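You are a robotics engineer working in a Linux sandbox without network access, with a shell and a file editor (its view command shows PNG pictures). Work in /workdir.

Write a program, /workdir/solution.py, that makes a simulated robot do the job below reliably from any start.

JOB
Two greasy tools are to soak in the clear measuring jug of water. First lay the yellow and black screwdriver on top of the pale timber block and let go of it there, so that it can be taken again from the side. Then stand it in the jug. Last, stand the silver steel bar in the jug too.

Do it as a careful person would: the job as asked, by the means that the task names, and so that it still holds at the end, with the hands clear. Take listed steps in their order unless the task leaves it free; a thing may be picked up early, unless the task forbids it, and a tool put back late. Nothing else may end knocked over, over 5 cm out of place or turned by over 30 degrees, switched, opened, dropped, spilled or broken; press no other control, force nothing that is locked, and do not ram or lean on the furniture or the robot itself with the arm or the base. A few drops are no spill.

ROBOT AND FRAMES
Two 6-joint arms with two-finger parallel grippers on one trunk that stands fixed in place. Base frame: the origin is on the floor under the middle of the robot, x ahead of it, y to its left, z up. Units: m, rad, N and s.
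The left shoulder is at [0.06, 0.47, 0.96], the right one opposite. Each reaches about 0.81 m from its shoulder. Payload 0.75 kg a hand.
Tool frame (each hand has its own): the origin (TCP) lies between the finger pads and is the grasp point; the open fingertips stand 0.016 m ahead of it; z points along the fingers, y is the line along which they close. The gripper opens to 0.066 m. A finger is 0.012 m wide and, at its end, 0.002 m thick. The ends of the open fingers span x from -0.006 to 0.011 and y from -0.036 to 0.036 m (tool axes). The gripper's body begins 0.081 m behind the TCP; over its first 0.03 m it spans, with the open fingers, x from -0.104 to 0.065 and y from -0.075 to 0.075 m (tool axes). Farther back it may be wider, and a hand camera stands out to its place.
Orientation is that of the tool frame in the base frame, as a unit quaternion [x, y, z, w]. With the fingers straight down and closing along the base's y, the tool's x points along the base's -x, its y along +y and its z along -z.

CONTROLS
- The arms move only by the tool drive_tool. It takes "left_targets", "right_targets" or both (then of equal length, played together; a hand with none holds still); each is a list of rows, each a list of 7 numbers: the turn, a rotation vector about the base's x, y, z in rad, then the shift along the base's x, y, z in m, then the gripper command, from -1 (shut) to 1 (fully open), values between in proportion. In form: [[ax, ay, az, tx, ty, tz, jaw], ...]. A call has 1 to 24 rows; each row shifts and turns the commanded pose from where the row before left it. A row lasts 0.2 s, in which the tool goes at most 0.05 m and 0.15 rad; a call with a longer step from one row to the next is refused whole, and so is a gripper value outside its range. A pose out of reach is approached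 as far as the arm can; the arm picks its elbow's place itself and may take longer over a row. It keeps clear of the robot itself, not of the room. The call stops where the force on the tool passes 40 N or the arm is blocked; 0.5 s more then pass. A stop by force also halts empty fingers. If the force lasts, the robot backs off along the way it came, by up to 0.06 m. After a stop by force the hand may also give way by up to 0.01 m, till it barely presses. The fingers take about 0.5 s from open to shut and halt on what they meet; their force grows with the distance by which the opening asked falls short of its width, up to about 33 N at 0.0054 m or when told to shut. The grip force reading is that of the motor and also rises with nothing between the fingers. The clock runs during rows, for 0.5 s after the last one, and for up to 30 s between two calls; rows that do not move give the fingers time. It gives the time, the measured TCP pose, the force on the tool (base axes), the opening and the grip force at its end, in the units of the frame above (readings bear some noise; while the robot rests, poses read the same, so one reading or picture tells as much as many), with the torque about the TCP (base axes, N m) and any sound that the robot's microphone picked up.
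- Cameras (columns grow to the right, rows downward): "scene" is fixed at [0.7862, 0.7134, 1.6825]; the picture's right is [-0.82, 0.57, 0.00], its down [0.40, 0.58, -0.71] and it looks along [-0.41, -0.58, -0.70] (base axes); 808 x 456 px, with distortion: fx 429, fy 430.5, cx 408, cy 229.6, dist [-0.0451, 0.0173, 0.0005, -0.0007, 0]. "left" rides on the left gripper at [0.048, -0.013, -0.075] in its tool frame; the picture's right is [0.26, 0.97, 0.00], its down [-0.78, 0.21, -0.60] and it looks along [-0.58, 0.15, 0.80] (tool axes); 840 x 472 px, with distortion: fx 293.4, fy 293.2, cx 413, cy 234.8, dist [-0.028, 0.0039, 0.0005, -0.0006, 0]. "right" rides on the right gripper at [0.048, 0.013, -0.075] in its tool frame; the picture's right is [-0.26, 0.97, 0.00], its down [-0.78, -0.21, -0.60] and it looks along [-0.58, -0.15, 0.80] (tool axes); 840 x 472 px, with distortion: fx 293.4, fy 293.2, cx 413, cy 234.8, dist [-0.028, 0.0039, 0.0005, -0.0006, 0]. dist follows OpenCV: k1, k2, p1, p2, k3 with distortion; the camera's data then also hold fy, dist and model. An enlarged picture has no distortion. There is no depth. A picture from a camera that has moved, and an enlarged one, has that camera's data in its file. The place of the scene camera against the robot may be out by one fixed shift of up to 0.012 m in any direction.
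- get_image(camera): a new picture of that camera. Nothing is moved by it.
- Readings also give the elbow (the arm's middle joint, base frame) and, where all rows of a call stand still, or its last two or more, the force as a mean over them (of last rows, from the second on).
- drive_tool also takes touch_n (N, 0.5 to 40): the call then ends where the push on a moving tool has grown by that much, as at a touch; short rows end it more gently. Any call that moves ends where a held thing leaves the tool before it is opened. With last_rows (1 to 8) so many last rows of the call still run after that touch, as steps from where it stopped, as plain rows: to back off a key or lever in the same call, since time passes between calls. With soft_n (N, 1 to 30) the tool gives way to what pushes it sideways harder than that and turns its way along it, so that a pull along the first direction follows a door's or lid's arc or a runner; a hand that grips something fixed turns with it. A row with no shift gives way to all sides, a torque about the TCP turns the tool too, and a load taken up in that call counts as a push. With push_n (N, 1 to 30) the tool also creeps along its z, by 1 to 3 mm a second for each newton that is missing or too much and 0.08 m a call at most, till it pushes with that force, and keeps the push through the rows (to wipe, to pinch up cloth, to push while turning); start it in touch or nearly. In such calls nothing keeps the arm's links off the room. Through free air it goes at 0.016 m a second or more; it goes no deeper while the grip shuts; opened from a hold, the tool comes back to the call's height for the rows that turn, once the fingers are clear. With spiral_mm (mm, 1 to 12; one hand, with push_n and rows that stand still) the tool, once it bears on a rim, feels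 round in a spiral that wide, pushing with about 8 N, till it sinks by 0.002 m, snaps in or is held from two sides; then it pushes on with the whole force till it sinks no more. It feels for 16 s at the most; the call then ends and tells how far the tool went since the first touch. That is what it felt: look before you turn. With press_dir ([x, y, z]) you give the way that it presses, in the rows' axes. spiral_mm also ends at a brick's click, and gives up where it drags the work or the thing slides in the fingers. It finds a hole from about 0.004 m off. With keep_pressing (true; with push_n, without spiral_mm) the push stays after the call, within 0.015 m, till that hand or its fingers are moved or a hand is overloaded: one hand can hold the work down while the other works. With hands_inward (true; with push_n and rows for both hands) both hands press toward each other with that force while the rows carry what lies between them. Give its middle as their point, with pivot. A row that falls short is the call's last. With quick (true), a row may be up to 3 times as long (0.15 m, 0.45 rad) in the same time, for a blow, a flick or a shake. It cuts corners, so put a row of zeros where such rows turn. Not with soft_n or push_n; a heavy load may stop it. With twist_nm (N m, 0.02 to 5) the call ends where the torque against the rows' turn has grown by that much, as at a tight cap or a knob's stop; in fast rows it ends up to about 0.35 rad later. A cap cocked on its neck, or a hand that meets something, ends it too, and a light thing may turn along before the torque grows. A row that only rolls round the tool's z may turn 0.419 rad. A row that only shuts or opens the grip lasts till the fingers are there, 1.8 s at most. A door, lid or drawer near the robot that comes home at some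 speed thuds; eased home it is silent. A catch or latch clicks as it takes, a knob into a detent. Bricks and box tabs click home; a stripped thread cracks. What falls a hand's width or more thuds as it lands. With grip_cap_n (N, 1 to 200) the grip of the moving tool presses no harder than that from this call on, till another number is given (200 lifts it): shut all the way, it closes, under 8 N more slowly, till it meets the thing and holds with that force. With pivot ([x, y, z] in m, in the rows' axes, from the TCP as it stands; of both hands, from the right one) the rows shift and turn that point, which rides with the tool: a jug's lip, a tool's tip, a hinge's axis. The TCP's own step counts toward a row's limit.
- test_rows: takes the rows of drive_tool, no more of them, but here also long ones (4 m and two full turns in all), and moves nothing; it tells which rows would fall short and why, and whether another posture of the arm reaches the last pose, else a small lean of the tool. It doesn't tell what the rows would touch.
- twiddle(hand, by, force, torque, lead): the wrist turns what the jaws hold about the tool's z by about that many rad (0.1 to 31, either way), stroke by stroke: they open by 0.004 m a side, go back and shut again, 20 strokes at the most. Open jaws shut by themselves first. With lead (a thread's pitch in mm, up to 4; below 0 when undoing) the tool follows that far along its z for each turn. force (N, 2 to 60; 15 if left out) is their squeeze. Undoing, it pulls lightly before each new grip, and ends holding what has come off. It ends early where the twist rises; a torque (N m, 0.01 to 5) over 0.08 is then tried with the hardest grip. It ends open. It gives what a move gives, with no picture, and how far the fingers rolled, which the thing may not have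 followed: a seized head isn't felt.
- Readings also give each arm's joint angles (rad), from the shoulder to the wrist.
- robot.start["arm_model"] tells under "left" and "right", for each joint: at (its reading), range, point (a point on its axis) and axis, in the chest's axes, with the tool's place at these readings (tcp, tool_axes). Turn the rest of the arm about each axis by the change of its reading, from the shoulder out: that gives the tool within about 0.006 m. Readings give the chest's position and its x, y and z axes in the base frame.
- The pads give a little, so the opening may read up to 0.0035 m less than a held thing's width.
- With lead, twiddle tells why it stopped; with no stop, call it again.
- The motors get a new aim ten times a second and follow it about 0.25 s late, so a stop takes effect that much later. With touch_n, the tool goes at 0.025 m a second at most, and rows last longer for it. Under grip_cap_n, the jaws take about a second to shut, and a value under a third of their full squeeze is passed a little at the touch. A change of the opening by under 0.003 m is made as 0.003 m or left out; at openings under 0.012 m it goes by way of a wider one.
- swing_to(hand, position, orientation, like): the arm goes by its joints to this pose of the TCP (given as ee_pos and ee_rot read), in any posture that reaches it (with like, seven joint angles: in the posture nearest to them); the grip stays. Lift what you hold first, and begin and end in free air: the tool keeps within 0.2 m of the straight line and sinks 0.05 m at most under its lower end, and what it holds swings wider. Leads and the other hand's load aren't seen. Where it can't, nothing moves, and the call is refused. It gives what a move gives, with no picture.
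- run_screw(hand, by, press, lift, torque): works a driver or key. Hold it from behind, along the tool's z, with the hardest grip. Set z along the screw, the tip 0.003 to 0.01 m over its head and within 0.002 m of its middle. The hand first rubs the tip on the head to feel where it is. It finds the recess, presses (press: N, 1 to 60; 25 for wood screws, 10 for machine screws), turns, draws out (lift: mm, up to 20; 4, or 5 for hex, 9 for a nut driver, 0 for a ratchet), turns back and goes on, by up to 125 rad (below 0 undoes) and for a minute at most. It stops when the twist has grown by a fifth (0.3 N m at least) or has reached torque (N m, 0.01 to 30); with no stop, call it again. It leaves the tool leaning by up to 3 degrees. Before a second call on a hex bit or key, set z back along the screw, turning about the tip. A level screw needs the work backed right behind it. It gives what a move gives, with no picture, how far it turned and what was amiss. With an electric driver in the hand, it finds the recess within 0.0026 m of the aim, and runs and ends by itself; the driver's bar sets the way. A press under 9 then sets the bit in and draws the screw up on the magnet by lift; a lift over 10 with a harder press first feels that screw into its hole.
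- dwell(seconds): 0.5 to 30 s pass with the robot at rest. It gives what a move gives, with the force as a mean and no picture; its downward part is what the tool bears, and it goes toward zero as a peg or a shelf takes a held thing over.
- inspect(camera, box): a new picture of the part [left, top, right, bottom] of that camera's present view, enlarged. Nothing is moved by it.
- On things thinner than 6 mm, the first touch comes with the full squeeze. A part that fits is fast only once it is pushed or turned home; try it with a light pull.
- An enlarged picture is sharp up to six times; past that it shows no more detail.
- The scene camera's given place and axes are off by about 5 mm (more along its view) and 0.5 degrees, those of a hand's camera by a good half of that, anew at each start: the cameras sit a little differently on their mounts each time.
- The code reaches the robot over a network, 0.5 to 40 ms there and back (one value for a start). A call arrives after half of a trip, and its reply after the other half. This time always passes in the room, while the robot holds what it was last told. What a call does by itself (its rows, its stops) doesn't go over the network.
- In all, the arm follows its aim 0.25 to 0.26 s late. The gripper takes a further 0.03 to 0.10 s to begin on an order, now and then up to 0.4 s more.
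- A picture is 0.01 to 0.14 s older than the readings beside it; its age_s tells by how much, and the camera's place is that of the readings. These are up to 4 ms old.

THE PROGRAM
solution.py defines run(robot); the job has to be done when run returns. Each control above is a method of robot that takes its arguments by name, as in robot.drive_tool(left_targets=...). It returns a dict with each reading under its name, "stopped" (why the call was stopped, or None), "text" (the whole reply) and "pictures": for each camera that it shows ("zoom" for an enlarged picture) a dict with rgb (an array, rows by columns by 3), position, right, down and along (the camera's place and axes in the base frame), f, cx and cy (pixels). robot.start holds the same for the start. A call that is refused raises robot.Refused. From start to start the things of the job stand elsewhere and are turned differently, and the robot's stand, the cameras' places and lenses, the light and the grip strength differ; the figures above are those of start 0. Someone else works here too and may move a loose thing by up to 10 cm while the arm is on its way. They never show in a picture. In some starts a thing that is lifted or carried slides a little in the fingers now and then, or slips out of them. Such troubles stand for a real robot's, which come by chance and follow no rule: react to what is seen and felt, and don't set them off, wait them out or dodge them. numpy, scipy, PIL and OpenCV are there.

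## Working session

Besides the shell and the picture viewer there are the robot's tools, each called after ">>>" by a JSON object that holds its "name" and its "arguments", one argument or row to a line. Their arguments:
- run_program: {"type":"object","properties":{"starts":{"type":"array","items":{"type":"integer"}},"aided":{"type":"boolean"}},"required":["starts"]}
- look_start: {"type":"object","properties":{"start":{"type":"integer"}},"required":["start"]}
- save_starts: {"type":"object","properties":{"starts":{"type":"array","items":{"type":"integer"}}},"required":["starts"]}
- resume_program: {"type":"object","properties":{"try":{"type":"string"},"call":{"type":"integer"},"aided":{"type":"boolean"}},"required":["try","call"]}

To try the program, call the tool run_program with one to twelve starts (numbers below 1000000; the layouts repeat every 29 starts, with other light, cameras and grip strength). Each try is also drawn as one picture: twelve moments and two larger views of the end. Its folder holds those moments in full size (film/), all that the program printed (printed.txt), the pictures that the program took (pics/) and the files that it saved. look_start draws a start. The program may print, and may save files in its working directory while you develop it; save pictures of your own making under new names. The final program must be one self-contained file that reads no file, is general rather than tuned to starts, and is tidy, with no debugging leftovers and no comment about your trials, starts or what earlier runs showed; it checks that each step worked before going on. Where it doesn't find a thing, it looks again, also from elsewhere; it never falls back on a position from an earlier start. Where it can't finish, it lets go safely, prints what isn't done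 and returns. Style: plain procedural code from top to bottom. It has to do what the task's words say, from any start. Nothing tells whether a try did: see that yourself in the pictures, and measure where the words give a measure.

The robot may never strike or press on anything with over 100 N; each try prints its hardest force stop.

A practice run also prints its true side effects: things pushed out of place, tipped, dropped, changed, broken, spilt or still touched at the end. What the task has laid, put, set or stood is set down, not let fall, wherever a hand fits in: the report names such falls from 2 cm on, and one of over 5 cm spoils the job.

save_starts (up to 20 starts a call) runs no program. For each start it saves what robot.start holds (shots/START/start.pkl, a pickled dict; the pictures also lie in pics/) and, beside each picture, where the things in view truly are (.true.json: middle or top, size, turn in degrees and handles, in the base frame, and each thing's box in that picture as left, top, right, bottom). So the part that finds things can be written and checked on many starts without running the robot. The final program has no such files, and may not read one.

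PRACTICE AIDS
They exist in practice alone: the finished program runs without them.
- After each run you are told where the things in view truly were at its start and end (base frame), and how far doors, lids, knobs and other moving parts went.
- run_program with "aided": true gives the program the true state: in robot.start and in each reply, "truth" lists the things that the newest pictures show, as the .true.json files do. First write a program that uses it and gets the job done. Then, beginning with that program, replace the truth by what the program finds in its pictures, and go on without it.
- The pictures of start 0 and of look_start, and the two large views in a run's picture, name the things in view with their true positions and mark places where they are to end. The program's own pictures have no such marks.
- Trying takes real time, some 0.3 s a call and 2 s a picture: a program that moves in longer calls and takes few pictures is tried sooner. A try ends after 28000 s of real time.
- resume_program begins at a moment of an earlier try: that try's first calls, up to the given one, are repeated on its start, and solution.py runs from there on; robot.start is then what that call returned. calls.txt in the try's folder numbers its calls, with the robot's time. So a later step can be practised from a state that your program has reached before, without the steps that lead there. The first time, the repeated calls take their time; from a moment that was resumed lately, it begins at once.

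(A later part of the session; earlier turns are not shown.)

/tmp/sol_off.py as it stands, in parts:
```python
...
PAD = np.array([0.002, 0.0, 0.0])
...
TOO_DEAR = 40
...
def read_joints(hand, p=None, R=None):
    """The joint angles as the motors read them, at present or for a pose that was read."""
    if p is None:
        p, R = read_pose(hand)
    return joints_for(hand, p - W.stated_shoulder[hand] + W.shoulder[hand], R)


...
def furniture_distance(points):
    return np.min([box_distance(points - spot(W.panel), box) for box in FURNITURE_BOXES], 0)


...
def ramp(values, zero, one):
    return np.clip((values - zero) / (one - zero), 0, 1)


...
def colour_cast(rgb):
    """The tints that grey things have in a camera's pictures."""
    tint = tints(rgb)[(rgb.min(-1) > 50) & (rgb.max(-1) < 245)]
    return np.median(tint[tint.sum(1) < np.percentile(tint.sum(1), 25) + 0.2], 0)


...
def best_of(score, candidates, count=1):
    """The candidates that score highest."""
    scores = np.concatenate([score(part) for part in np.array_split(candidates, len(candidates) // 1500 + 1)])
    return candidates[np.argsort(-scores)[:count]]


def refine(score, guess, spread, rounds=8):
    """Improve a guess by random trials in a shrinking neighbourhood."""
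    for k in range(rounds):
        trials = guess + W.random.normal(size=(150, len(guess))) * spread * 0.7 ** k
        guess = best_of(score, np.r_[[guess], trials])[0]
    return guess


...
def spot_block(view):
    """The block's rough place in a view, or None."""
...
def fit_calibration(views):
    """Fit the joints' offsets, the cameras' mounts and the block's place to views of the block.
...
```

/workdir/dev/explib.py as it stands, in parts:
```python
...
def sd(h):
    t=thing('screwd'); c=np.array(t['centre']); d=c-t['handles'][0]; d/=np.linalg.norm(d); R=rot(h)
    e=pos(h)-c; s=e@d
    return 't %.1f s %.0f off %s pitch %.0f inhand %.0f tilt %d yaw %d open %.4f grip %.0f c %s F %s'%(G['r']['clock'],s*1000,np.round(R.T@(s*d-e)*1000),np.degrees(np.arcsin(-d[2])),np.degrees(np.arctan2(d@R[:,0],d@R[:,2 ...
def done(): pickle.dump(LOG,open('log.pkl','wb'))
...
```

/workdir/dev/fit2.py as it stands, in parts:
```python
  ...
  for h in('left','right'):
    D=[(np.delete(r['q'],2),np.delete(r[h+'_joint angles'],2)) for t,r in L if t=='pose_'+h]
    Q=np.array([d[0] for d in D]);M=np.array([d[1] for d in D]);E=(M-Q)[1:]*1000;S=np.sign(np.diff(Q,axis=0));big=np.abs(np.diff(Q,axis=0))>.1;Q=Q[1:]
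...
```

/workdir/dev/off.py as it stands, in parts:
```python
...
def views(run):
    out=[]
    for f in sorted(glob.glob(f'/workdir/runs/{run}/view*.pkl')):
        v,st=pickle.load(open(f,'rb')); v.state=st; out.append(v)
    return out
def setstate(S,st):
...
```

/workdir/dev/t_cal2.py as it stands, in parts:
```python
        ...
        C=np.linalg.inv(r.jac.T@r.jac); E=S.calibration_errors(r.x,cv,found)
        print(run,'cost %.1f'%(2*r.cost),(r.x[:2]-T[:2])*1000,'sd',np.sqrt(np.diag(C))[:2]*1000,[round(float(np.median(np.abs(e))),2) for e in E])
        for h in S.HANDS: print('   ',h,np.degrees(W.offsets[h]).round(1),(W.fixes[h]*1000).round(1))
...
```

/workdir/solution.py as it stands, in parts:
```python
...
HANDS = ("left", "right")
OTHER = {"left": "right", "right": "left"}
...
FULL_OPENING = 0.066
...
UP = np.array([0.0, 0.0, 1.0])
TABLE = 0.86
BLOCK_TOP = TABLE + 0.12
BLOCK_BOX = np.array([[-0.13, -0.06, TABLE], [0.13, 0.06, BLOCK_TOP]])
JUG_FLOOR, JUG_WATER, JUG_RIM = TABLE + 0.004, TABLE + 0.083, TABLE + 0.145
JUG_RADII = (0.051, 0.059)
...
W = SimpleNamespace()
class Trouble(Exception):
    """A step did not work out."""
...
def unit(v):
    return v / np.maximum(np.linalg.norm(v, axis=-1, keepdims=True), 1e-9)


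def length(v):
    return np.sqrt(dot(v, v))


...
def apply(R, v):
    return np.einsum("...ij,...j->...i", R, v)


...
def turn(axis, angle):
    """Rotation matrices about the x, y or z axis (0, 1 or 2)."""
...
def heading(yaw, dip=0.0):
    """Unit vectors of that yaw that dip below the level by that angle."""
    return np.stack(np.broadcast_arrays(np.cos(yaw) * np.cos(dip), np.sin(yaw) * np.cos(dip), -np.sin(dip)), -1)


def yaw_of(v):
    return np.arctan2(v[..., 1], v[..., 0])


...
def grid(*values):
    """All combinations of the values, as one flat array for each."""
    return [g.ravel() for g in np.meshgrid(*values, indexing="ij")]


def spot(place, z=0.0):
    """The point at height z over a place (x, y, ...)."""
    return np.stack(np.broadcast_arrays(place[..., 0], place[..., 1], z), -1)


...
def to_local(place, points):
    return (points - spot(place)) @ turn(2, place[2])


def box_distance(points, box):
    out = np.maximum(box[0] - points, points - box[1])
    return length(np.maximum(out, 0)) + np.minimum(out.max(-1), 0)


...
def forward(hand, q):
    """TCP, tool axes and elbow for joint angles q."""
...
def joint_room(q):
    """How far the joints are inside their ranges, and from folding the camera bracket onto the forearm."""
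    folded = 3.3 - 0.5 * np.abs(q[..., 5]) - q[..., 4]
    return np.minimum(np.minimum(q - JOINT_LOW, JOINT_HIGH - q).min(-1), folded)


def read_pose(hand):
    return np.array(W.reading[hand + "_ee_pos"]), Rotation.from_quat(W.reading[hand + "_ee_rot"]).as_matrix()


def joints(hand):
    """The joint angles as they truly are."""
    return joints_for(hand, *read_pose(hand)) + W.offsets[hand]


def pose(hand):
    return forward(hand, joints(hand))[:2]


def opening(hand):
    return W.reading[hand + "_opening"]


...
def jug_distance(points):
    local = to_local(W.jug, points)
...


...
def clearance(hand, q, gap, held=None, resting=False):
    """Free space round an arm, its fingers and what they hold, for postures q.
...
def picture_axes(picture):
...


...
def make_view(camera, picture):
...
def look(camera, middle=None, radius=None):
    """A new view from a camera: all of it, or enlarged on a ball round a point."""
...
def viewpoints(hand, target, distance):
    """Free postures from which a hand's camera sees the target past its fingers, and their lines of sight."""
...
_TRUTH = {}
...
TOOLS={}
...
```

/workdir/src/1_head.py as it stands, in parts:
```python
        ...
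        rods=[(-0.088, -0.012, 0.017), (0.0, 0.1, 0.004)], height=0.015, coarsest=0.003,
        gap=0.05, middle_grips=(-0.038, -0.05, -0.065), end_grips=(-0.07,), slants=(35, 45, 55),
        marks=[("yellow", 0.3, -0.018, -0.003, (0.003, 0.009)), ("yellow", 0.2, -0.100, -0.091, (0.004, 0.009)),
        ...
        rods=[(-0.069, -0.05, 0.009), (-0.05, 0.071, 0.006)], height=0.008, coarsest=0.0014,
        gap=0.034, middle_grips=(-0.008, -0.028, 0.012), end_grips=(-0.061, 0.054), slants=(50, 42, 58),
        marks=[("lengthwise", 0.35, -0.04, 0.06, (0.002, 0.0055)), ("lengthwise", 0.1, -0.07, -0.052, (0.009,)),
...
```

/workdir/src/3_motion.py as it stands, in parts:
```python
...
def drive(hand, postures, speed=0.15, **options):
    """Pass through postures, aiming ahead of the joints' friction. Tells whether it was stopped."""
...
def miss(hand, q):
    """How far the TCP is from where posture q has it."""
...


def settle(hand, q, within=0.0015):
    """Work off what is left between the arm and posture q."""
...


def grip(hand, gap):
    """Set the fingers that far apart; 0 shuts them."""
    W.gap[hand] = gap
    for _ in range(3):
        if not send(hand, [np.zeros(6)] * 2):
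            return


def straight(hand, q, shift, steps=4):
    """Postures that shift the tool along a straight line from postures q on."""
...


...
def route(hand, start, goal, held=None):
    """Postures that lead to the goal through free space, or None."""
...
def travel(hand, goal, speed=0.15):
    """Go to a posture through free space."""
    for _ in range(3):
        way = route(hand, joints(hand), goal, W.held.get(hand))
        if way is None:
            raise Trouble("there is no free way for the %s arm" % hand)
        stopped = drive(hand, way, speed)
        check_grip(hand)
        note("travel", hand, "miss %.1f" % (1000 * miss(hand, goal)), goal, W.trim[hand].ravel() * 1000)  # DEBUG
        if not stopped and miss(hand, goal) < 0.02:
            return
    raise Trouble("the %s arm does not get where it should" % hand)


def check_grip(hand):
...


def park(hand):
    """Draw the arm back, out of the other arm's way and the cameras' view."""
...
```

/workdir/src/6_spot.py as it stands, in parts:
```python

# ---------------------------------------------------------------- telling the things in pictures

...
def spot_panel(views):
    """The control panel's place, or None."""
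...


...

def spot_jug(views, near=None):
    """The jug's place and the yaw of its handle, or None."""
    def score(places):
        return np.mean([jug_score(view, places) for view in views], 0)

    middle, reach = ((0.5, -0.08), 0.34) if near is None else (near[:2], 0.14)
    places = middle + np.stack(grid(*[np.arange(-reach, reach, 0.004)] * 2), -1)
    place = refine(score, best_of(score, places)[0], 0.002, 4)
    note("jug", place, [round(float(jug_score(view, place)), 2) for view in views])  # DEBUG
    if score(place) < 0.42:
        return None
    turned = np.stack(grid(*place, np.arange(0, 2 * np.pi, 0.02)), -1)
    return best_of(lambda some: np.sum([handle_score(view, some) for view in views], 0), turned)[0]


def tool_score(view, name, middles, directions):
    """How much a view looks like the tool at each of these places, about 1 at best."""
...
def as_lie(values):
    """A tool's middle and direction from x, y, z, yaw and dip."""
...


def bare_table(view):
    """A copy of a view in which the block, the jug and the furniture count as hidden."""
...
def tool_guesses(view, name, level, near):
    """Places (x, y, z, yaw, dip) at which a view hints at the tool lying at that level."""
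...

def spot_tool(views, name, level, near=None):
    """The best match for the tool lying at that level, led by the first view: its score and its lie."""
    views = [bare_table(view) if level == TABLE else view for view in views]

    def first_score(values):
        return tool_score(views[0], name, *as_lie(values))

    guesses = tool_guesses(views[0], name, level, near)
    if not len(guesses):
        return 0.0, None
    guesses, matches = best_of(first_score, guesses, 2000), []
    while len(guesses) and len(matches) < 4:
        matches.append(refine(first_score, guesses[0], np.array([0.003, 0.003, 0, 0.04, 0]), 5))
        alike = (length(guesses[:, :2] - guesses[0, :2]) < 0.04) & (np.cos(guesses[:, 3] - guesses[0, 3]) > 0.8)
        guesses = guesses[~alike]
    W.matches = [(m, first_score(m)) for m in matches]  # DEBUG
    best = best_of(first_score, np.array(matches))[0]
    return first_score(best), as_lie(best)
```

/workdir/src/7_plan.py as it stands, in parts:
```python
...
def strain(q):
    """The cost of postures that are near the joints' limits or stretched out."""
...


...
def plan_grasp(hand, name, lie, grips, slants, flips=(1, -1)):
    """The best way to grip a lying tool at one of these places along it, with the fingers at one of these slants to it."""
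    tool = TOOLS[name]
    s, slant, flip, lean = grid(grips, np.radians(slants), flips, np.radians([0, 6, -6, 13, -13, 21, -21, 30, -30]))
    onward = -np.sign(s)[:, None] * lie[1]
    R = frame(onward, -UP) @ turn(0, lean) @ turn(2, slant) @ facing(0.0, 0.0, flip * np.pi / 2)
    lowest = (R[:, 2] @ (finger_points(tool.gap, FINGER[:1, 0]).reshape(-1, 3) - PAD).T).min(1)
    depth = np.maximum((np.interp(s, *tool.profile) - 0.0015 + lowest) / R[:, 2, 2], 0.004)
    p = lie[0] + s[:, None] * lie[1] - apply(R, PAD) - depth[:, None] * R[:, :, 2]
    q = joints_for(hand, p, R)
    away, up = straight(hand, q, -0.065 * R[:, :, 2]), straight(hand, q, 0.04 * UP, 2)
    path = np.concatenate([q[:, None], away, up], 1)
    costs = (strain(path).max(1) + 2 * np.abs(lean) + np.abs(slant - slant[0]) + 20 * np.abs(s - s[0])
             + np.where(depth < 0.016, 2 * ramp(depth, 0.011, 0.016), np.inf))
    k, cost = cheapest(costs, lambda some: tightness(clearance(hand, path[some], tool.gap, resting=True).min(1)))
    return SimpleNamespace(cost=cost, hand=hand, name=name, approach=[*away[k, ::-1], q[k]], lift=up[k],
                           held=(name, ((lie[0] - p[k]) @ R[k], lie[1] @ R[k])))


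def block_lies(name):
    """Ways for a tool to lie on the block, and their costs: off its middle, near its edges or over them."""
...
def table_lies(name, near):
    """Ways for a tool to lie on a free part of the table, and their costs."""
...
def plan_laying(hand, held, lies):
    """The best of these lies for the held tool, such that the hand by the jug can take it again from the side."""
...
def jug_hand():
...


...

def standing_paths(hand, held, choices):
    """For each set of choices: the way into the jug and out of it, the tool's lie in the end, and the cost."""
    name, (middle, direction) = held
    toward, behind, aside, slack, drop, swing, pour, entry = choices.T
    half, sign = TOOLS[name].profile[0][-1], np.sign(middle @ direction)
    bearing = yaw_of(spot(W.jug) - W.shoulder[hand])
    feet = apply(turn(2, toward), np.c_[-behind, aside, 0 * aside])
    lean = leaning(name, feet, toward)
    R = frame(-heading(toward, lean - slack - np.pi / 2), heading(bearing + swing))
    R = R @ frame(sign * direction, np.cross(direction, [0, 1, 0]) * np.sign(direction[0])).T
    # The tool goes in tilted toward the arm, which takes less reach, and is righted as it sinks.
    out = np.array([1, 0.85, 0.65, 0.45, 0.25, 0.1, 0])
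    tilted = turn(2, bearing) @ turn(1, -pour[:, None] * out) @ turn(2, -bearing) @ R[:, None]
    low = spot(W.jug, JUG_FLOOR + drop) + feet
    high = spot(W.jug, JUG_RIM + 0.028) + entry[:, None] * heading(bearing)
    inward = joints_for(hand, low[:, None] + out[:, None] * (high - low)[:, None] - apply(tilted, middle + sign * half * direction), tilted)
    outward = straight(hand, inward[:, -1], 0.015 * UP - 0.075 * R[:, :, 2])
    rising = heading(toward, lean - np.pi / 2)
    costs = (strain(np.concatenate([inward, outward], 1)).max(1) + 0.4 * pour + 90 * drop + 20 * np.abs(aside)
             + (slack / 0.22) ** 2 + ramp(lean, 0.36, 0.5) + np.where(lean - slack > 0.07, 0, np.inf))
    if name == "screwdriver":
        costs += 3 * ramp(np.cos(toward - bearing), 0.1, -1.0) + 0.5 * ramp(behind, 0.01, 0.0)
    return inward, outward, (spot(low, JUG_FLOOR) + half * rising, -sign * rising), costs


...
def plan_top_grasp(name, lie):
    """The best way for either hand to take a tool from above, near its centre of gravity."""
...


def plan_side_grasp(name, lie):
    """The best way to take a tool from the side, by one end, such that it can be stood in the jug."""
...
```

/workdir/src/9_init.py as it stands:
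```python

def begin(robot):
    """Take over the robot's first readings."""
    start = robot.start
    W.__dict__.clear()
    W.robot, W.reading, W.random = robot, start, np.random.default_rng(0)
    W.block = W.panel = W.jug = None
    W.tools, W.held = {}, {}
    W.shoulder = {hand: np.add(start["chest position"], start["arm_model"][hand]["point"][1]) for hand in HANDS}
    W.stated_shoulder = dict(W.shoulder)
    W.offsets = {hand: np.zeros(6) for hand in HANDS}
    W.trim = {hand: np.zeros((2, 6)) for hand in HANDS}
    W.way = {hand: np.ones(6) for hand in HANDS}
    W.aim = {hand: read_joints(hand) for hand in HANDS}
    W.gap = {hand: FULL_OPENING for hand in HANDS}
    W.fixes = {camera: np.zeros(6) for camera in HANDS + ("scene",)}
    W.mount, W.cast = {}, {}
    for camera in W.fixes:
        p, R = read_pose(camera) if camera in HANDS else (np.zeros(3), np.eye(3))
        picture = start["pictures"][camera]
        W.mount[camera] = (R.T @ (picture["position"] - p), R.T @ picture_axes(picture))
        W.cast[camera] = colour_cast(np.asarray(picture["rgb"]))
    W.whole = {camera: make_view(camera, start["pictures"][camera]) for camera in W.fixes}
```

```bash
cd /workdir && git init -q 2>/dev/null; mkdir -p bak && cp -r src bak/src0 && rm src/9_init.py && cat > src/8_find.py <<'EOF'


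# ---------------------------------------------------------------- looking for the things


def hidden_share(places, points):
    """The share of the points that block, jug and furniture hide from each of these places."""
    reach = np.linspace(0.02, 0.24, 23)[:, None]
    rays = points[:, None] + reach * unit(places[:, None] - points)[:, :, None]
    blocked = np.zeros(rays.shape[:-1], bool)
    if W.panel is not None:
        blocked |= (furniture_distance(rays) < 0) | (box_distance(to_local(W.block, rays), BLOCK_BOX) < 0.004)
    if W.jug is not None and length(points[0, :2] - W.jug[:2]) > JUG_RADII[1]:
        blocked |= jug_distance(rays) < 0.004
    return blocked.any(-1).mean(-1)


def view_from(hand, points, distance, liking):
    """A view of the points from a hand's camera, from about that distance; liking rates postures and lines of sight."""
    found = [viewpoints(hand, points[0], distance + more) + (more,) for more in (0, 0.05, 0.1, 0.17, 0.25, 0.35, 0.5, 0.65)]
    q = np.concatenate([postures for postures, _, _ in found])
    costs = np.concatenate([6 * more + 5 * hidden_share(points[0] - (distance + more) * sight, points) - liking(postures, sight)
                            for postures, sight, more in found])
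    for goal in q[np.argsort(costs + strain(q) + 0.08 * np.abs(q - joints(hand)).sum(1))[:8]]:
        if route(hand, joints(hand), goal):
            grip(hand, FULL_OPENING)
            travel(hand, goal)
            return look(hand, points[0])
    raise Trouble("the %s camera cannot be brought to look there" % hand)


def nearer_hand(point):
    return min(HANDS, key=lambda hand: length(W.shoulder[hand] - point))


def view_from_above(hand, points, distance, dip):
    """A view from a hand's camera that dips by about that angle, with the other arm out of the way."""
    park(OTHER[hand])
    return view_from(hand, points, distance, lambda q, sight: -2 * np.abs(np.arcsin(-sight[:, 2]) - dip))


def wide_views():
    """Views of the workplace, one after another: from the scene camera, then from the hands."""
    yield look("scene")
    for y, dip in ((0.15, 1.0), (-0.15, 1.0), (0.35, 1.2), (-0.3, 1.2), (0.05, 0.7), (-0.05, 0.7)):
        point = np.array([0.5, y, TABLE + 0.05])
        yield view_from_above(nearer_hand(point), point[None], 0.42, dip)


def find_block():
    for view in wide_views():
        place = spot_block(view)
        if place is not None:
            return place
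    raise Trouble("the block is not to be seen")


def find_panel():
    views = []
    for view in wide_views():
        views.append(view)
        place = spot_panel(views)
        if place is not None:
            return place
    raise Trouble("the control panel is not to be seen")


def find_jug():
    for view in wide_views():
        guess = spot_jug([view], least=0.2)
        if guess is not None:
            middle = spot(guess, JUG_WATER)
            views = [look("scene", middle), view_from_above("right", middle[None], 0.33, 0.9)]
            place = spot_jug(views, guess)
            if place is not None:
                return place
    raise Trouble("the jug is not to be seen")


def calibrate():
    """Look at the block from all cameras, and from each hand in four postures, and fit the calibration."""
    middle = spot(W.block, BLOCK_BOX[:, 2].mean())
    for hand in HANDS:
        park(hand)
    views = [look("scene", middle)]
    for hand in HANDS:
        for roll, dip in ((2.4, 0.7), (0.8, 1.2), (-0.8, 0.6), (-2.4, 1.0)):
            views.append(view_from(hand, middle[None], 0.36, lambda q, sight: -np.abs(q[:, 5] - roll) - 0.5 * np.abs(q[:, 3])
                                   - 2 * np.abs(np.arcsin(-sight[:, 2]) - dip)))
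        park(hand)
    if not fit_calibration(views):
        raise Trouble("the views of the block do not agree")


def survey():
    """Calibrate, and find what stands on the table."""
    W.block = W.panel = W.jug = None
    for hand in HANDS:
        park(hand)
    W.block = find_block()
    W.tag = "calib"  # DEBUG
    calibrate()
    W.tag = "survey"  # DEBUG
    W.panel = find_panel()
    W.jug = find_jug()
    report("survey")  # DEBUG


def best_sighting(view, name, near=None):
    """The best match in a view for the tool lying on the table or on the block: its score and its lie."""
    return max((spot_tool(view, name, level, near) for level in (TABLE, BLOCK_TOP)), key=lambda found: found[0])


def close_look(hand, name, lie):
    """The tool's exact lie as a hand's camera sees it from near, or None if it is not about there."""
    def liking(q, sight):
        across = apply(forward(hand, q)[1], W.mount[hand][1][:, 0])
        return np.abs(across @ lie[1]) - 2 * sight[:, 2]

    park(OTHER[hand])
    W.tag = "close " + name  # DEBUG
    for _ in range(3):
        ends = lie[0] + np.outer((0, 1, -1), TOOLS[name].profile[0][-1] * lie[1])
        score, seen = best_sighting(view_from(hand, ends, 0.26, liking), name, lie[0])
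        report("close", name, seen, score)  # DEBUG
        if score < 0.55:
            return None
        if length(seen[0] - lie[0]) < 0.04:
            return seen if score > 0.72 else None
        lie = seen
    return None


def search_views(near):
    """Views in which a tool may show, one after another, beginning near that point."""
    x, y = grid((-0.22, 0.02), (-0.38, -0.12, 0.14, 0.4))
    tiles = spot(W.panel, TABLE) + np.c_[x, y, 0 * x]
    tiles = np.r_[[near], tiles[np.argsort(length(tiles - near))]]
    for tile in tiles:
        W.tag = "search"  # DEBUG
        yield look("scene", tile)
    for tile in tiles:
        W.tag = "search"  # DEBUG
        yield view_from_above(nearer_hand(tile), tile[None], 0.3, 1.45)


def locate(name, hand=None):
    """Find a tool that lies on the table or on the block, and measure its lie with that hand or the nearer one."""
    near = W.last_seen[name]
    W.tools.pop(name, None)
    for each in HANDS:
        park(each)
    refuted = []
    for view in search_views(near):
        score, lie = best_sighting(view, name)
        report("sighting", name, lie, score)  # DEBUG
        if score > 0.55 and not any(length(lie[0] - point) < 0.03 for point in refuted):
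            refuted.append(lie[0])
            lie = close_look(hand or nearer_hand(lie[0]), name, lie)
            if lie is not None:
                W.last_seen[name] = lie[0]
                return lie
    raise Trouble("the %s is not to be found" % name)


def shifted_hold(lie, angle, slide):
    """A held tool's lie in the tool frame after it has turned about the pads and slid along itself."""
    direction = apply(turn(1, angle), lie[1])
    return PAD + apply(turn(1, angle), lie[0] - PAD) + np.asarray(slide)[..., None] * direction, direction


def check_hold(hand):
    """See how the tool lies in the fingers. Tells whether it has moved in them."""
    name, lie = W.held[hand]
    p, R = pose(hand)
    middle = p + R @ lie[0]
    W.tag = "hold " + name  # DEBUG
    views = [view_from(OTHER[hand], np.array([middle, p]), 0.42, lambda q, sight: 3 * np.abs(sight @ R[:, 1])), look("scene", middle)]
    look(hand)  # DEBUG
    angle, slide = grid(np.radians(np.arange(-110, 111, 1.25)), np.arange(-0.024, 0.025, 0.004))
    middles, directions = (v @ R.T for v in shifted_hold(lie, angle, slide))
    scores = -0.1 * ramp(np.abs(angle), 0, 0.3) - 0.1 * ramp(np.abs(slide), 0, 0.024)
    for view in views:
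        side = unit(np.cross(directions, view.place - middle))
        part = np.max([tool_score(view, name, p + middles + off * side, directions) - 10 * abs(off)
                       for off in np.arange(-0.006, 0.007, 0.0015)], 0)
        scores = scores + part
        note("  view", view.number, "best %.2f at %.0f %.0f; as was %.2f" % (part.max(), np.degrees(angle[part.argmax()]), 1000 * slide[part.argmax()], part[len(part) // 2]))  # DEBUG
    k = scores.argmax()
    report("hold %.0f %.0f" % (np.degrees(angle[k]), 1000 * slide[k]), name, (p + middles[k], directions[k]), scores[k])  # DEBUG
    W.reading = W.robot.dwell(seconds=0.5)
    check_grip(hand)
    moved = scores[k] > 0.7 and (abs(angle[k]) > 0.06 or abs(slide[k]) > 0.005)
    if moved:
        W.held[hand] = (name, shifted_hold(lie, angle[k], slide[k]))
    return moved
EOF
cat > src/9_flow.py <<'EOF'


# ---------------------------------------------------------------- taking and setting down


def take(plan):
    """Grip a lying tool as planned and lift it."""
    hand, name, tool = plan.hand, plan.name, TOOLS[plan.name]
    note("take", hand, name, "cost %.1f" % plan.cost, plan.held[1])  # DEBUG
    if plan.cost > TOO_DEAR:
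        raise Trouble("the %s lies where no hand can grip it" % name)
    W.tools[name] = plan.lie
    park(OTHER[hand])
    travel(hand, plan.approach[0])
    W.tag = "pregrasp " + name  # DEBUG
    view = look(hand)
    score, lie = refit_tool(view, name, plan.lie)
    report("pregrasp", name, lie, score)  # DEBUG
    look("scene", plan.lie[0])  # DEBUG
    if score < 0.3:
        raise Trouble("the %s is no longer where it was" % name)
    grip(hand, tool.gap)
    if drive(hand, plan.approach[1:], 0.06):
        raise Trouble("the fingers met something on the way to the %s" % name)
    settle(hand, plan.approach[-1])
    note("at grasp", 1000 * (pose(hand)[0] - forward(hand, plan.approach[-1])[0]), W.reading[hand + "_ft_force"])  # DEBUG
    grip(hand, 0.0)
    p, R = pose(hand)
    middle, direction = (plan.lie[0] - p) @ R * [1, 0, 1], unit(plan.lie[1] @ R * [1, 0, 1])
    note("gripped", opening(hand), middle, direction, W.reading[hand + "_ft_force"])  # DEBUG
    if not tool.widths[0] < opening(hand) < tool.widths[1]:
        raise Trouble("the fingers missed the %s" % name)
    W.held[hand] = (name, (middle, direction))
    del W.tools[name]
    drive(hand, plan.lift, 0.05)
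    check_grip(hand)


def set_down(hand, planner):
    """Carry the held tool to where the planner puts it, lower it and let go. Tells whether there was a way."""
    name = W.held[hand][0]
    check_hold(hand)
    for _ in range(5):
        plan = planner(hand, W.held[hand])
        note("set_down", name, "cost %.1f" % plan.cost, plan.lie)  # DEBUG
        if plan.cost > TOO_DEAR:
            return False
        park(OTHER[hand])
        travel(hand, plan.approach[0], 0.1)
        if not check_hold(hand):
            break
    else:
        raise Trouble("the %s keeps sliding in the fingers" % name)
    settle(hand, plan.approach[0], 0.004)
    stopped = drive(hand, plan.approach[1:], 0.05)
    check_grip(hand)
    if stopped and miss(hand, plan.approach[-1]) > 0.01:
        raise Trouble("the %s met something on its way down" % name)
    settle(hand, plan.approach[-1], 0.002)
    note("at release", 1000 * (pose(hand)[0] - forward(hand, plan.approach[-1])[0]), W.reading[hand + "_ft_force"])  # DEBUG
    W.tag = "release " + name; look("scene", plan.lie[0]); report("before release", name, plan.lie, 0)  # DEBUG
    grip(hand, plan.gap)
    del W.held[hand]
    W.tools[name], W.last_seen[name] = plan.lie, plan.lie[0]
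    drive(hand, plan.retreat, 0.05)
    return True


def holder():
    return next(iter(W.held))


def lay_on_block(name):
    """Lay a tool on the block, and see that it lies there."""
    if not W.held:
        take(plan_top_grasp(name, locate(name)))
    if not set_down(holder(), lambda hand, held: plan_laying(hand, held, block_lies(name))):
        set_down(holder(), lambda hand, held: plan_laying(hand, held, table_lies(name, pose(hand)[0])))
        raise Trouble("the %s has to be gripped anew" % name)
    lie = locate(name, jug_hand())
    if lie[0][2] < BLOCK_TOP:
        raise Trouble("the %s did not stay on the block" % name)
    W.fresh = lie


def stand_in_jug(name):
    """Take a tool from the side, stand it in the jug, and see that it stands there."""
    if not W.held:
        lie, W.fresh = W.fresh or locate(name, jug_hand()), None
        plan = plan_side_grasp(name, lie)
        if plan.cost > TOO_DEAR:
            take(plan_top_grasp(name, lie))
            lay_on_block(name)
            raise Trouble("the %s has to be gripped anew" % name)
        take(plan)
    hand = holder()
    if not set_down(hand, plan_standing):
        lay_on_block(name)
        raise Trouble("the %s has to be gripped anew" % name)
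    W.tag = "standing " + name  # DEBUG
    view_from_above(hand, spot(W.jug, JUG_RIM)[None], 0.28, 0.9)
    look("scene", spot(W.jug, JUG_RIM))
    report("standing", name, W.tools[name], 0)  # DEBUG


def recover():
    """After a trouble: open the empty hands and draw them back from what they are near."""
    W.reading = W.robot.dwell(seconds=1.0)
    for hand in HANDS:
        if hand in W.held and opening(hand) < 0.003:
            del W.held[hand]
        if hand not in W.held:
            grip(hand, min(max(opening(hand), W.gap[hand]) + 0.014, FULL_OPENING))
        if clearance(hand, joints(hand), opening(hand), W.held.get(hand)) < 0.015:
            away = straight(hand, joints(hand), 0.02 * UP - 0.05 * pose(hand)[1][:, 2])
            drive(hand, away[joint_room(away) > -0.1], 0.05)


def attempt(step, *arguments):
    """Do a step, and begin it anew after a trouble. Gives the last trouble if it never worked."""
    trouble = None
    for _ in range(8):
        try:
            if trouble:
                recover()
            step(*arguments)
            return None
        except (Trouble, W.robot.Refused) as caught:
            trouble = caught
            note("TROUBLE", caught)  # DEBUG
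            print("trouble:", str(caught)[:80])  # DEBUG
    return trouble


def take_stock(robot):
    """Take over the robot's first readings."""
    start = robot.start
    W.__dict__.clear()
    W.robot, W.reading, W.random = robot, start, np.random.default_rng(0)
    W.block = W.panel = W.jug = W.fresh = None
    W.tools, W.held = {}, {}
    W.shoulder = {hand: np.add(start["chest position"], start["arm_model"][hand]["point"][1]) for hand in HANDS}
    W.stated_shoulder = dict(W.shoulder)
    W.last_seen = {name: spot(W.shoulder[hand] * 0.6, TABLE) + 0.4 * heading(0.0) for name, hand in zip(TOOLS, HANDS)}
    W.offsets = {hand: np.zeros(6) for hand in HANDS}
    W.trim = {hand: np.zeros((2, 6)) for hand in HANDS}
    W.way = {hand: np.ones(6) for hand in HANDS}
    W.aim = {hand: read_joints(hand) for hand in HANDS}
    W.gap = {hand: FULL_OPENING for hand in HANDS}
    W.fixes = {camera: np.zeros(6) for camera in HANDS + ("scene",)}
    W.mount, W.cast = {}, {}
    for camera in W.fixes:
        p, R = read_pose(camera) if camera in HANDS else (np.zeros(3), np.eye(3))
        picture = start["pictures"][camera]
        W.mount[camera] = (R.T @ (picture["position"] - p), R.T @ picture_axes(picture))
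        W.cast[camera] = colour_cast(np.asarray(picture["rgb"]))
    W.whole = {camera: make_view(camera, start["pictures"][camera]) for camera in W.fixes}


def get_ready():
    """Make the arms' aims known, as rows count from them, then survey the table."""
    for hand in HANDS:
        aim = read_joints(hand)
        W.reading = W.robot.swing_to(hand=hand, position=W.reading[hand + "_ee_pos"], orientation=W.reading[hand + "_ee_rot"],
                                     like=W.reading[hand + "_joint angles"])
        W.aim[hand] = aim
    survey()


def run(robot):
    take_stock(robot)
    steps = [("finding the block and the jug", get_ready),
             ("laying the screwdriver on the block", lay_on_block, "screwdriver"),
             ("standing the screwdriver in the jug", stand_in_jug, "screwdriver"),
             ("standing the bar in the jug", stand_in_jug, "bar")]
    for k, (_, *step) in enumerate(steps):
        trouble = attempt(*step)
        if trouble:
            print("Not done: %s (%s)." % (", ".join(left[0] for left in steps[k:]), trouble))
            break
    for hand in HANDS:
        attempt(park, hand)
EOF
python - <<'EOF'
p='src/6_spot.py'; s=open(p).read()
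s=s.replace("def spot_jug(views, near=None):","def spot_jug(views, near=None, least=0.42):").replace("if score(place) < 0.42:","if score(place) < least:")
old=s[s.index("def spot_tool(views"):]
new='''def spot_tool(view, name, level, near=None):
    """The best match in a view for the tool lying at that level: its score and its lie."""
    if level == TABLE:
        view = bare_table(view)

    def score(values):
        return tool_score(view, name, *as_lie(values))

    guesses = tool_guesses(view, name, level, near)
    if not len(guesses):
        return 0.0, None
    guesses, matches = best_of(score, guesses, 2000), []
    while len(guesses) and len(matches) < 4:
        matches.append(refine(score, guesses[0], np.array([0.003, 0.003, 0, 0.04, 0]), 5))
        alike = (length(guesses[:, :2] - guesses[0, :2]) < 0.04) & (np.cos(guesses[:, 3] - guesses[0, 3]) > 0.8)
        guesses = guesses[~alike]
    W.matches = [(m, score(m)) for m in matches]  # DEBUG
    best = best_of(score, np.array(matches))[0]
    return score(best), as_lie(best)


def refit_tool(view, name, lie):
    """The best match in a view for the tool within millimetres of this lie: its score and its lie."""
    best = refine(lambda values: tool_score(view, name, *as_lie(values)), np.r_[lie[0], yaw_of(lie[1]), 0.0],
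                  np.array([0.0015, 0.0015, 0, 0.015, 0]), 3)
    return tool_score(view, name, *as_lie(best)), as_lie(best)
'''
s=s.replace(old,new); open(p,'w').write(s)
p='src/7_plan.py'; s=open(p).read()
s=s.replace("SimpleNamespace(cost=cost, hand=hand, name=name, approach","SimpleNamespace(cost=cost, hand=hand, name=name, lie=lie, approach"); open(p,'w').write(s)
p='src/3_motion.py'; s=open(p).read()
s=s.replace('''    """Go to a posture through free space."""
''','''    """Go to a posture through free space."""
    W.trim[hand] *= 0.3
''')
s=s.replace('''    W.gap[hand] = gap
    for _ in range(3):''','''    if gap == W.gap[hand] == FULL_OPENING:
        return
    W.gap[hand] = gap
    for _ in range(3):''')
s=s.replace(''', goal, W.trim[hand].ravel() * 1000)''',''', goal)''')
open(p,'w').write(s)
EOF
cat > dev/debug.py <<'EOF'


import pickle, copy, time
np.set_printoptions(suppress=True, precision=3, linewidth=220)
_F = []; _N = [0]; _T0 = time.time(); _TRUTH = {}; _SHIFT = [np.zeros(3)]
def note(*a):
    if not _F: _F.append(open("notes.txt", "w"))
    print("%6.1f" % getattr(W, "reading", {}).get("clock", 0), *a, file=_F[0], flush=True)
def keep(view, reply=None):
    _N[0] += 1
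    view.number = _N[0]
    view.truth = (reply or {}).get("truth"); view.tag = getattr(W, "tag", "")
    for t in view.truth or []: _TRUTH[t["name"]] = t
    state = {k: v for k, v in W.__dict__.items() if k not in ("robot", "whole", "random", "views", "errors")}
    slim = SimpleNamespace(**{k: v for k, v in view.__dict__.items() if not (isinstance(v, np.ndarray) and v.size > 10000)})
    slim.png = cv2.imencode(".png", view.rgb)[1]
    pickle.dump((slim, state), open("view%03d.pkl" % _N[0], "wb"))
    return view
def truth(name):
    key = {"bar": "extension bar"}.get(name, name)
    hits = [t for n, t in _TRUTH.items() if key in n]
    return hits[0] if hits else None
def report(what, name=None, lie=None, score=0):
    if what == "survey":
        note("survey block", W.block, "jug", W.jug, "panel", W.panel)
        if truth("timber") and truth("jug"):
            _SHIFT[0] = np.r_[W.block[:2] - truth("timber")["centre"][:2], 0]
            t = truth("jug")
            note("  shift", 1000 * _SHIFT[0], "jug error", 1000 * (spot(W.jug) - _SHIFT[0] - t["centre"] + .0155 * heading(np.radians(t["yaw"])))[:2], (np.degrees(W.jug[2]) - t["yaw"] + 180) % 360 - 180)
        return
    t = truth(name)
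    if lie is None or not t:
        return note(what, name, "#%d score %.2f" % (_N[0], score), *(lie or ()))
    note(what, name, "#%d score %.2f" % (_N[0], score), *lie, "ERR", (1000 * (lie[0] - _SHIFT[0] - t["centre"])).round(1), "yaw %.0f" % ((np.degrees(yaw_of(lie[1])) - t["yaw"] + 180) % 360 - 180),
         {k: v for k, v in t.items() if k not in ("name", "centre", "yaw", "box", "top")})
EOF
cat > build.sh <<'EOF'
#!/bin/bash
cd /workdir; cat src/[1-9]_*.py dev/debug.py > solution.py; python -m pyflakes solution.py 2>/dev/null; python -c "import ast;ast.parse(open('/workdir/solution.py').read())"; wc -l solution.py
EOF
chmod +x build.sh; ./build.sh
python - <<'EOF'
p='/workdir/dev/off.py'; s=open(p).read()
s=s.replace("v.state=st; out.append(v)","v.state=st; out.append(v)\n        if hasattr(v,'png'): v.rgb=cv2.imdecode(v.png,1)")
open(p,'w').write(s)
EOF
df -h /workdir | tail -1; rm -rf .git
```

```text
1503 solution.py
/dev/vda        252G  2.6G   79G   4% /
```

>>> {"name": "run_program", "arguments": {
  "starts": [0],
  "aided": true
}}

```text
start 0: the program crashed; ended at 84 s after 42 calls; force stops 0; side effects: screwdriver is still touched; picture: runs/011_start0/film.png
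truly, at the start (base frame, m): cross screwdriver middle [0.505, 0.441, 0.875], turned -62.0 degrees; small pale timber block middle [0.353, 0.15, 0.92], turned -97.0 degrees; measuring jug middle [0.54, -0.005, 0.932], turned 74.0 degrees; extension bar middle [0.423, -0.23, 0.869], turned 161.0 degrees; counter zero button middle [0.582, 0.194, 0.929], slid to -0.0 (shut 0.0, open 0.004); jog button middle [0.582, 0.236, 0.929], slid to -0.0 (shut 0.0, open 0.004); line main switch middle [0.588, 0.142, 0.932], turned to 90.0 degrees (shut 0.0, open 90.0); conveyor stop button middle [0.582, 0.278, 0.929], slid to -0.0 (shut 0.0, open 0.004); conveyor start button middle [0.582, 0.32, 0.929], slid to -0.0 (shut 0.0, open 0.004)
truly, at the end (base frame, m): cross screwdriver middle [0.506, 0.441, 0.875], turned -62.0 degrees; small pale timber block middle [0.353, 0.15, 0.92], turned -97.0 degrees; measuring jug middle [0.54, -0.005, 0.932], turned 74.0 degrees; extension bar middle [0.423, -0.23, 0.869], turned 161.0 degrees; conveyor start button middle [0.582, 0.32, 0.929], slid to -0.0 (shut 0.0, open 0.004); conveyor stop button middle [0.582, 0.278, 0.929], slid to -0.0 (shut 0.0, open 0.004); syringe plunger middle [0.68, 0.622, 0.876], slid to -0.0 (shut 0.0, open 0.066); syringe middle [0.701, 0.621, 0.875], turned -98.0 degrees; jog button middle [0.582, 0.236, 0.929], slid to -0.0 (shut 0.0, open 0.004); blue tote tray middle [0.685, 0.685, 0.882], turned -90.0 degrees; counter zero button middle [0.582, 0.194, 0.929], slid to -0.0 (shut 0.0, open 0.004); speed dial middle [0.667, 0.21, 0.933], turned to 50.0 degrees (shut 0.0, open 100.0); syringe middle [0.825, 0.469, 0.89], turned 0.0 degrees; syringe plunger middle [0.825, 0.49, 0.89], slid to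 -0.0 (shut 0.0, open 0.066); tip cap middle [0.825, 0.403, 0.89], turned 0.0 degrees; line main switch middle [0.588, 0.142, 0.932], turned to 90.0 degrees (shut 0.0, open 90.0)
truly, parts that move: counter zero button slides from 0 (shut) to 4 (open) mm: -0 at the start, -0 to -0 on the way, -0 at the end; jog button slides from 0 (shut) to 4 (open) mm: -0 at the start, -0 to -0 on the way, -0 at the end; line main switch turns from 0 (shut) to 90 (open) degrees: 90 at the start, 90 to 90 on the way, 90 at the end; conveyor stop button slides from 0 (shut) to 4 (open) mm: -0 at the start, -0 to -0 on the way, -0 at the end; conveyor start button slides from 0 (shut) to 4 (open) mm: -0 at the start, -0 to -0 on the way, -0 at the end; speed dial turns from 0 (shut) to 100 (open) degrees: 50 at the start, 50 to 50 on the way, 50 at the end; loading table right drawer slides from 0 (shut) to 340 (open) mm: 0 at the start, 0 to 0 on the way, 0 at the end; conveyor emergency stop slides from 0 (shut) to 8 (open) mm: 0 at the start, 0 to 0 on the way, 0 at the end
Traceback (most recent call last):
  File "solution.py", line 1463, in run
    trouble = attempt(*step)
  File "solution.py", line 1412, in attempt
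    step(*arguments)
    ~~~~^^^^^^^^^^^^
  File "solution.py", line 1362, in lay_on_block
    take(plan_top_grasp(name, locate(name)))
    ~~~~^^^^^^^^^^^^^^^^^^^^^^^^^^^^^^^^^^^^
  File "solution.py", line 1317, in take
    if not tool.widths[0] < opening(hand) < tool.widths[1]:
           ^^^^^^^^^^^
AttributeError: 'types.SimpleNamespace' object has no attribute 'widths'
```

```bash
cd /workdir && cat runs/011_start0/notes.txt; sed -i 's/        gap=0.05, middle_grips/        widths=(0.02, 0.038), gap=0.05, middle_grips/; s/        gap=0.034, middle_grips/        widths=(0.007, 0.022), gap=0.034, middle_grips/' src/1_head.py; ./build.sh
```

```text
   5.6 travel left miss 3.9 [ 0.25  -0.514  1.738 -0.     1.646  0.   ]
   7.2 travel right miss 0.7 [-0.25  -0.514  1.738  0.     1.646 -0.   ]
  15.6 travel left miss 0.9 [-0.342 -0.823  2.256 -0.392  1.018  2.311]
  18.9 travel left miss 1.4 [-0.737 -0.236  1.482 -0.022  1.635  0.777]
  22.3 travel left miss 1.3 [-1.051 -0.732  2.113  0.143  1.167 -0.595]
  26.2 travel left miss 2.4 [-1.095 -0.724  2.108  0.229  1.003 -2.416]
  31.0 travel left miss 2.2 [ 0.25  -0.514  1.738 -0.     1.646  0.   ]
  36.4 travel right miss 0.4 [ 1.24  -0.101  1.818 -0.219  0.478  2.359]
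  39.7 travel right miss 1.6 [1.023 0.233 1.105 0.263 1.25  0.94 ]
  43.7 travel right miss 1.8 [ 1.054  0.063  1.436  0.043  1.033 -0.773]
  47.6 travel right miss 1.3 [ 1.001  0.07   1.432  0.109  0.86  -2.597]
  57.5 travel right miss 1.5 [-0.25  -0.514  1.738  0.     1.646 -0.   ]
  57.5 panel [0.578 0.236 0.   ] 1.0
  57.5 jug [ 0.537 -0.024] [0.59]
  66.5 travel right miss 2.0 [0.644 0.187 1.137 0.267 1.267 0.934]
  66.5 jug [ 0.536 -0.023] [0.66, 0.6]
  66.5 survey block [0.353 0.146 1.454] jug [ 0.536 -0.023  1.3  ] panel [0.578 0.236 0.   ]
  66.5   shift [-0.476 -3.907  0.   ] jug error [0.346 1.014] 0.4845133670070254
  71.1 travel right miss 1.0 [-0.25  -0.514  1.738  0.     1.646 -0.   ]
  71.1 sighting screwdriver #15 score 0.79 [0.507 0.44  0.875] [ 0.561 -0.828 -0.   ] ERR [2.1 2.7 0. ] yaw 6 {'size': [0.204, 0.034, 0.031], 'tilt': 0, 'foot_top_z': [0.86, 0.891], 'handles': [[0.478, 0.491, 0.875]]}
  74.3 travel left miss 1.4 [-0.04   0.281  1.229 -0.075  1.677 -0.324]
  74.3 close screwdriver #16 score 0.95 [0.508 0.436 0.875] [ 0.456 -0.89  -0.   ] ERR [ 3.  -1.4  0. ] yaw -1 {'size': [0.204, 0.034, 0.031], 'tilt': 0, 'foot_top_z': [0.86, 0.891], 'handles': [[0.478, 0.491, 0.875]]}
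  74.3 take left screwdriver cost 0.0 (array([-0.036,  0.   ,  0.004]), array([-1., -0.,  0.]))
  77.7 travel left miss 2.6 [-0.008  0.281  1.588 -0.     1.273  1.089]
  77.7 pregrasp screwdriver #17 score 0.69 [0.506 0.438 0.875] [ 0.459 -0.888 -0.   ] ERR [1.5 1.1 0. ] yaw -1 {'size': [0.204, 0.034, 0.031], 'tilt': 0, 'foot_top_z': [0.86, 0.891], 'handles': [[0.478, 0.491, 0.875]]}
  82.4 at grasp [0.52  0.149 0.348] [-11.4, -0.5, 2.7]
  83.5 gripped 0.0291 [-0.036 -0.     0.004] [-1.    -0.     0.004] [-7.5, 0.5, 4.7]
1503 solution.py
```

>>> {"name": "run_program", "arguments": {
  "starts": [0],
  "aided": true
}}

```text
start 0: the program ran to its end; ended at 381 s after 192 calls; force stops 0; side effects: none; picture: runs/012_start0/film.png
truly, at the start (base frame, m): cross screwdriver middle [0.505, 0.441, 0.875], turned -62.0 degrees; small pale timber block middle [0.353, 0.15, 0.92], turned -97.0 degrees; measuring jug middle [0.54, -0.005, 0.932], turned 74.0 degrees; extension bar middle [0.423, -0.23, 0.869], turned 161.0 degrees; counter zero button middle [0.582, 0.194, 0.929], slid to -0.0 (shut 0.0, open 0.004); jog button middle [0.582, 0.236, 0.929], slid to -0.0 (shut 0.0, open 0.004); line main switch middle [0.588, 0.142, 0.932], turned to 90.0 degrees (shut 0.0, open 90.0); conveyor stop button middle [0.582, 0.278, 0.929], slid to -0.0 (shut 0.0, open 0.004); conveyor start button middle [0.582, 0.32, 0.929], slid to -0.0 (shut 0.0, open 0.004)
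truly, at the end (base frame, m): cross screwdriver middle [0.531, -0.003, 0.951], turned -124.0 degrees; small pale timber block middle [0.353, 0.15, 0.92], turned -97.0 degrees; measuring jug middle [0.54, -0.005, 0.932], turned 75.0 degrees; extension bar middle [0.54, -0.017, 0.929], turned 55.0 degrees; conveyor start button middle [0.582, 0.32, 0.929], slid to -0.0 (shut 0.0, open 0.004); conveyor stop button middle [0.582, 0.278, 0.929], slid to -0.0 (shut 0.0, open 0.004)
truly, parts that move: counter zero button slides from 0 (shut) to 4 (open) mm: -0 at the start, -0 to -0 on the way, -0 at the end; jog button slides from 0 (shut) to 4 (open) mm: -0 at the start, -0 to -0 on the way, -0 at the end; line main switch turns from 0 (shut) to 90 (open) degrees: 90 at the start, 90 to 90 on the way, 90 at the end; conveyor stop button slides from 0 (shut) to 4 (open) mm: -0 at the start, -0 to -0 on the way, -0 at the end; conveyor start button slides from 0 (shut) to 4 (open) mm: -0 at the start, -0 to -0 on the way, -0 at the end; speed dial turns from 0 (shut) to 100 (open) degrees: 50 at the start, 50 to 50 on the way, 50 at the end; loading table right drawer slides from 0 (shut) to 340 (open) mm: 0 at the start, 0 to 0 on the way, 0 at the end; conveyor emergency stop slides from 0 (shut) to 8 (open) mm: 0 at the start, 0 to 0 on the way, 0 at the end
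trouble: the screwdriver has to be gripped anew
```

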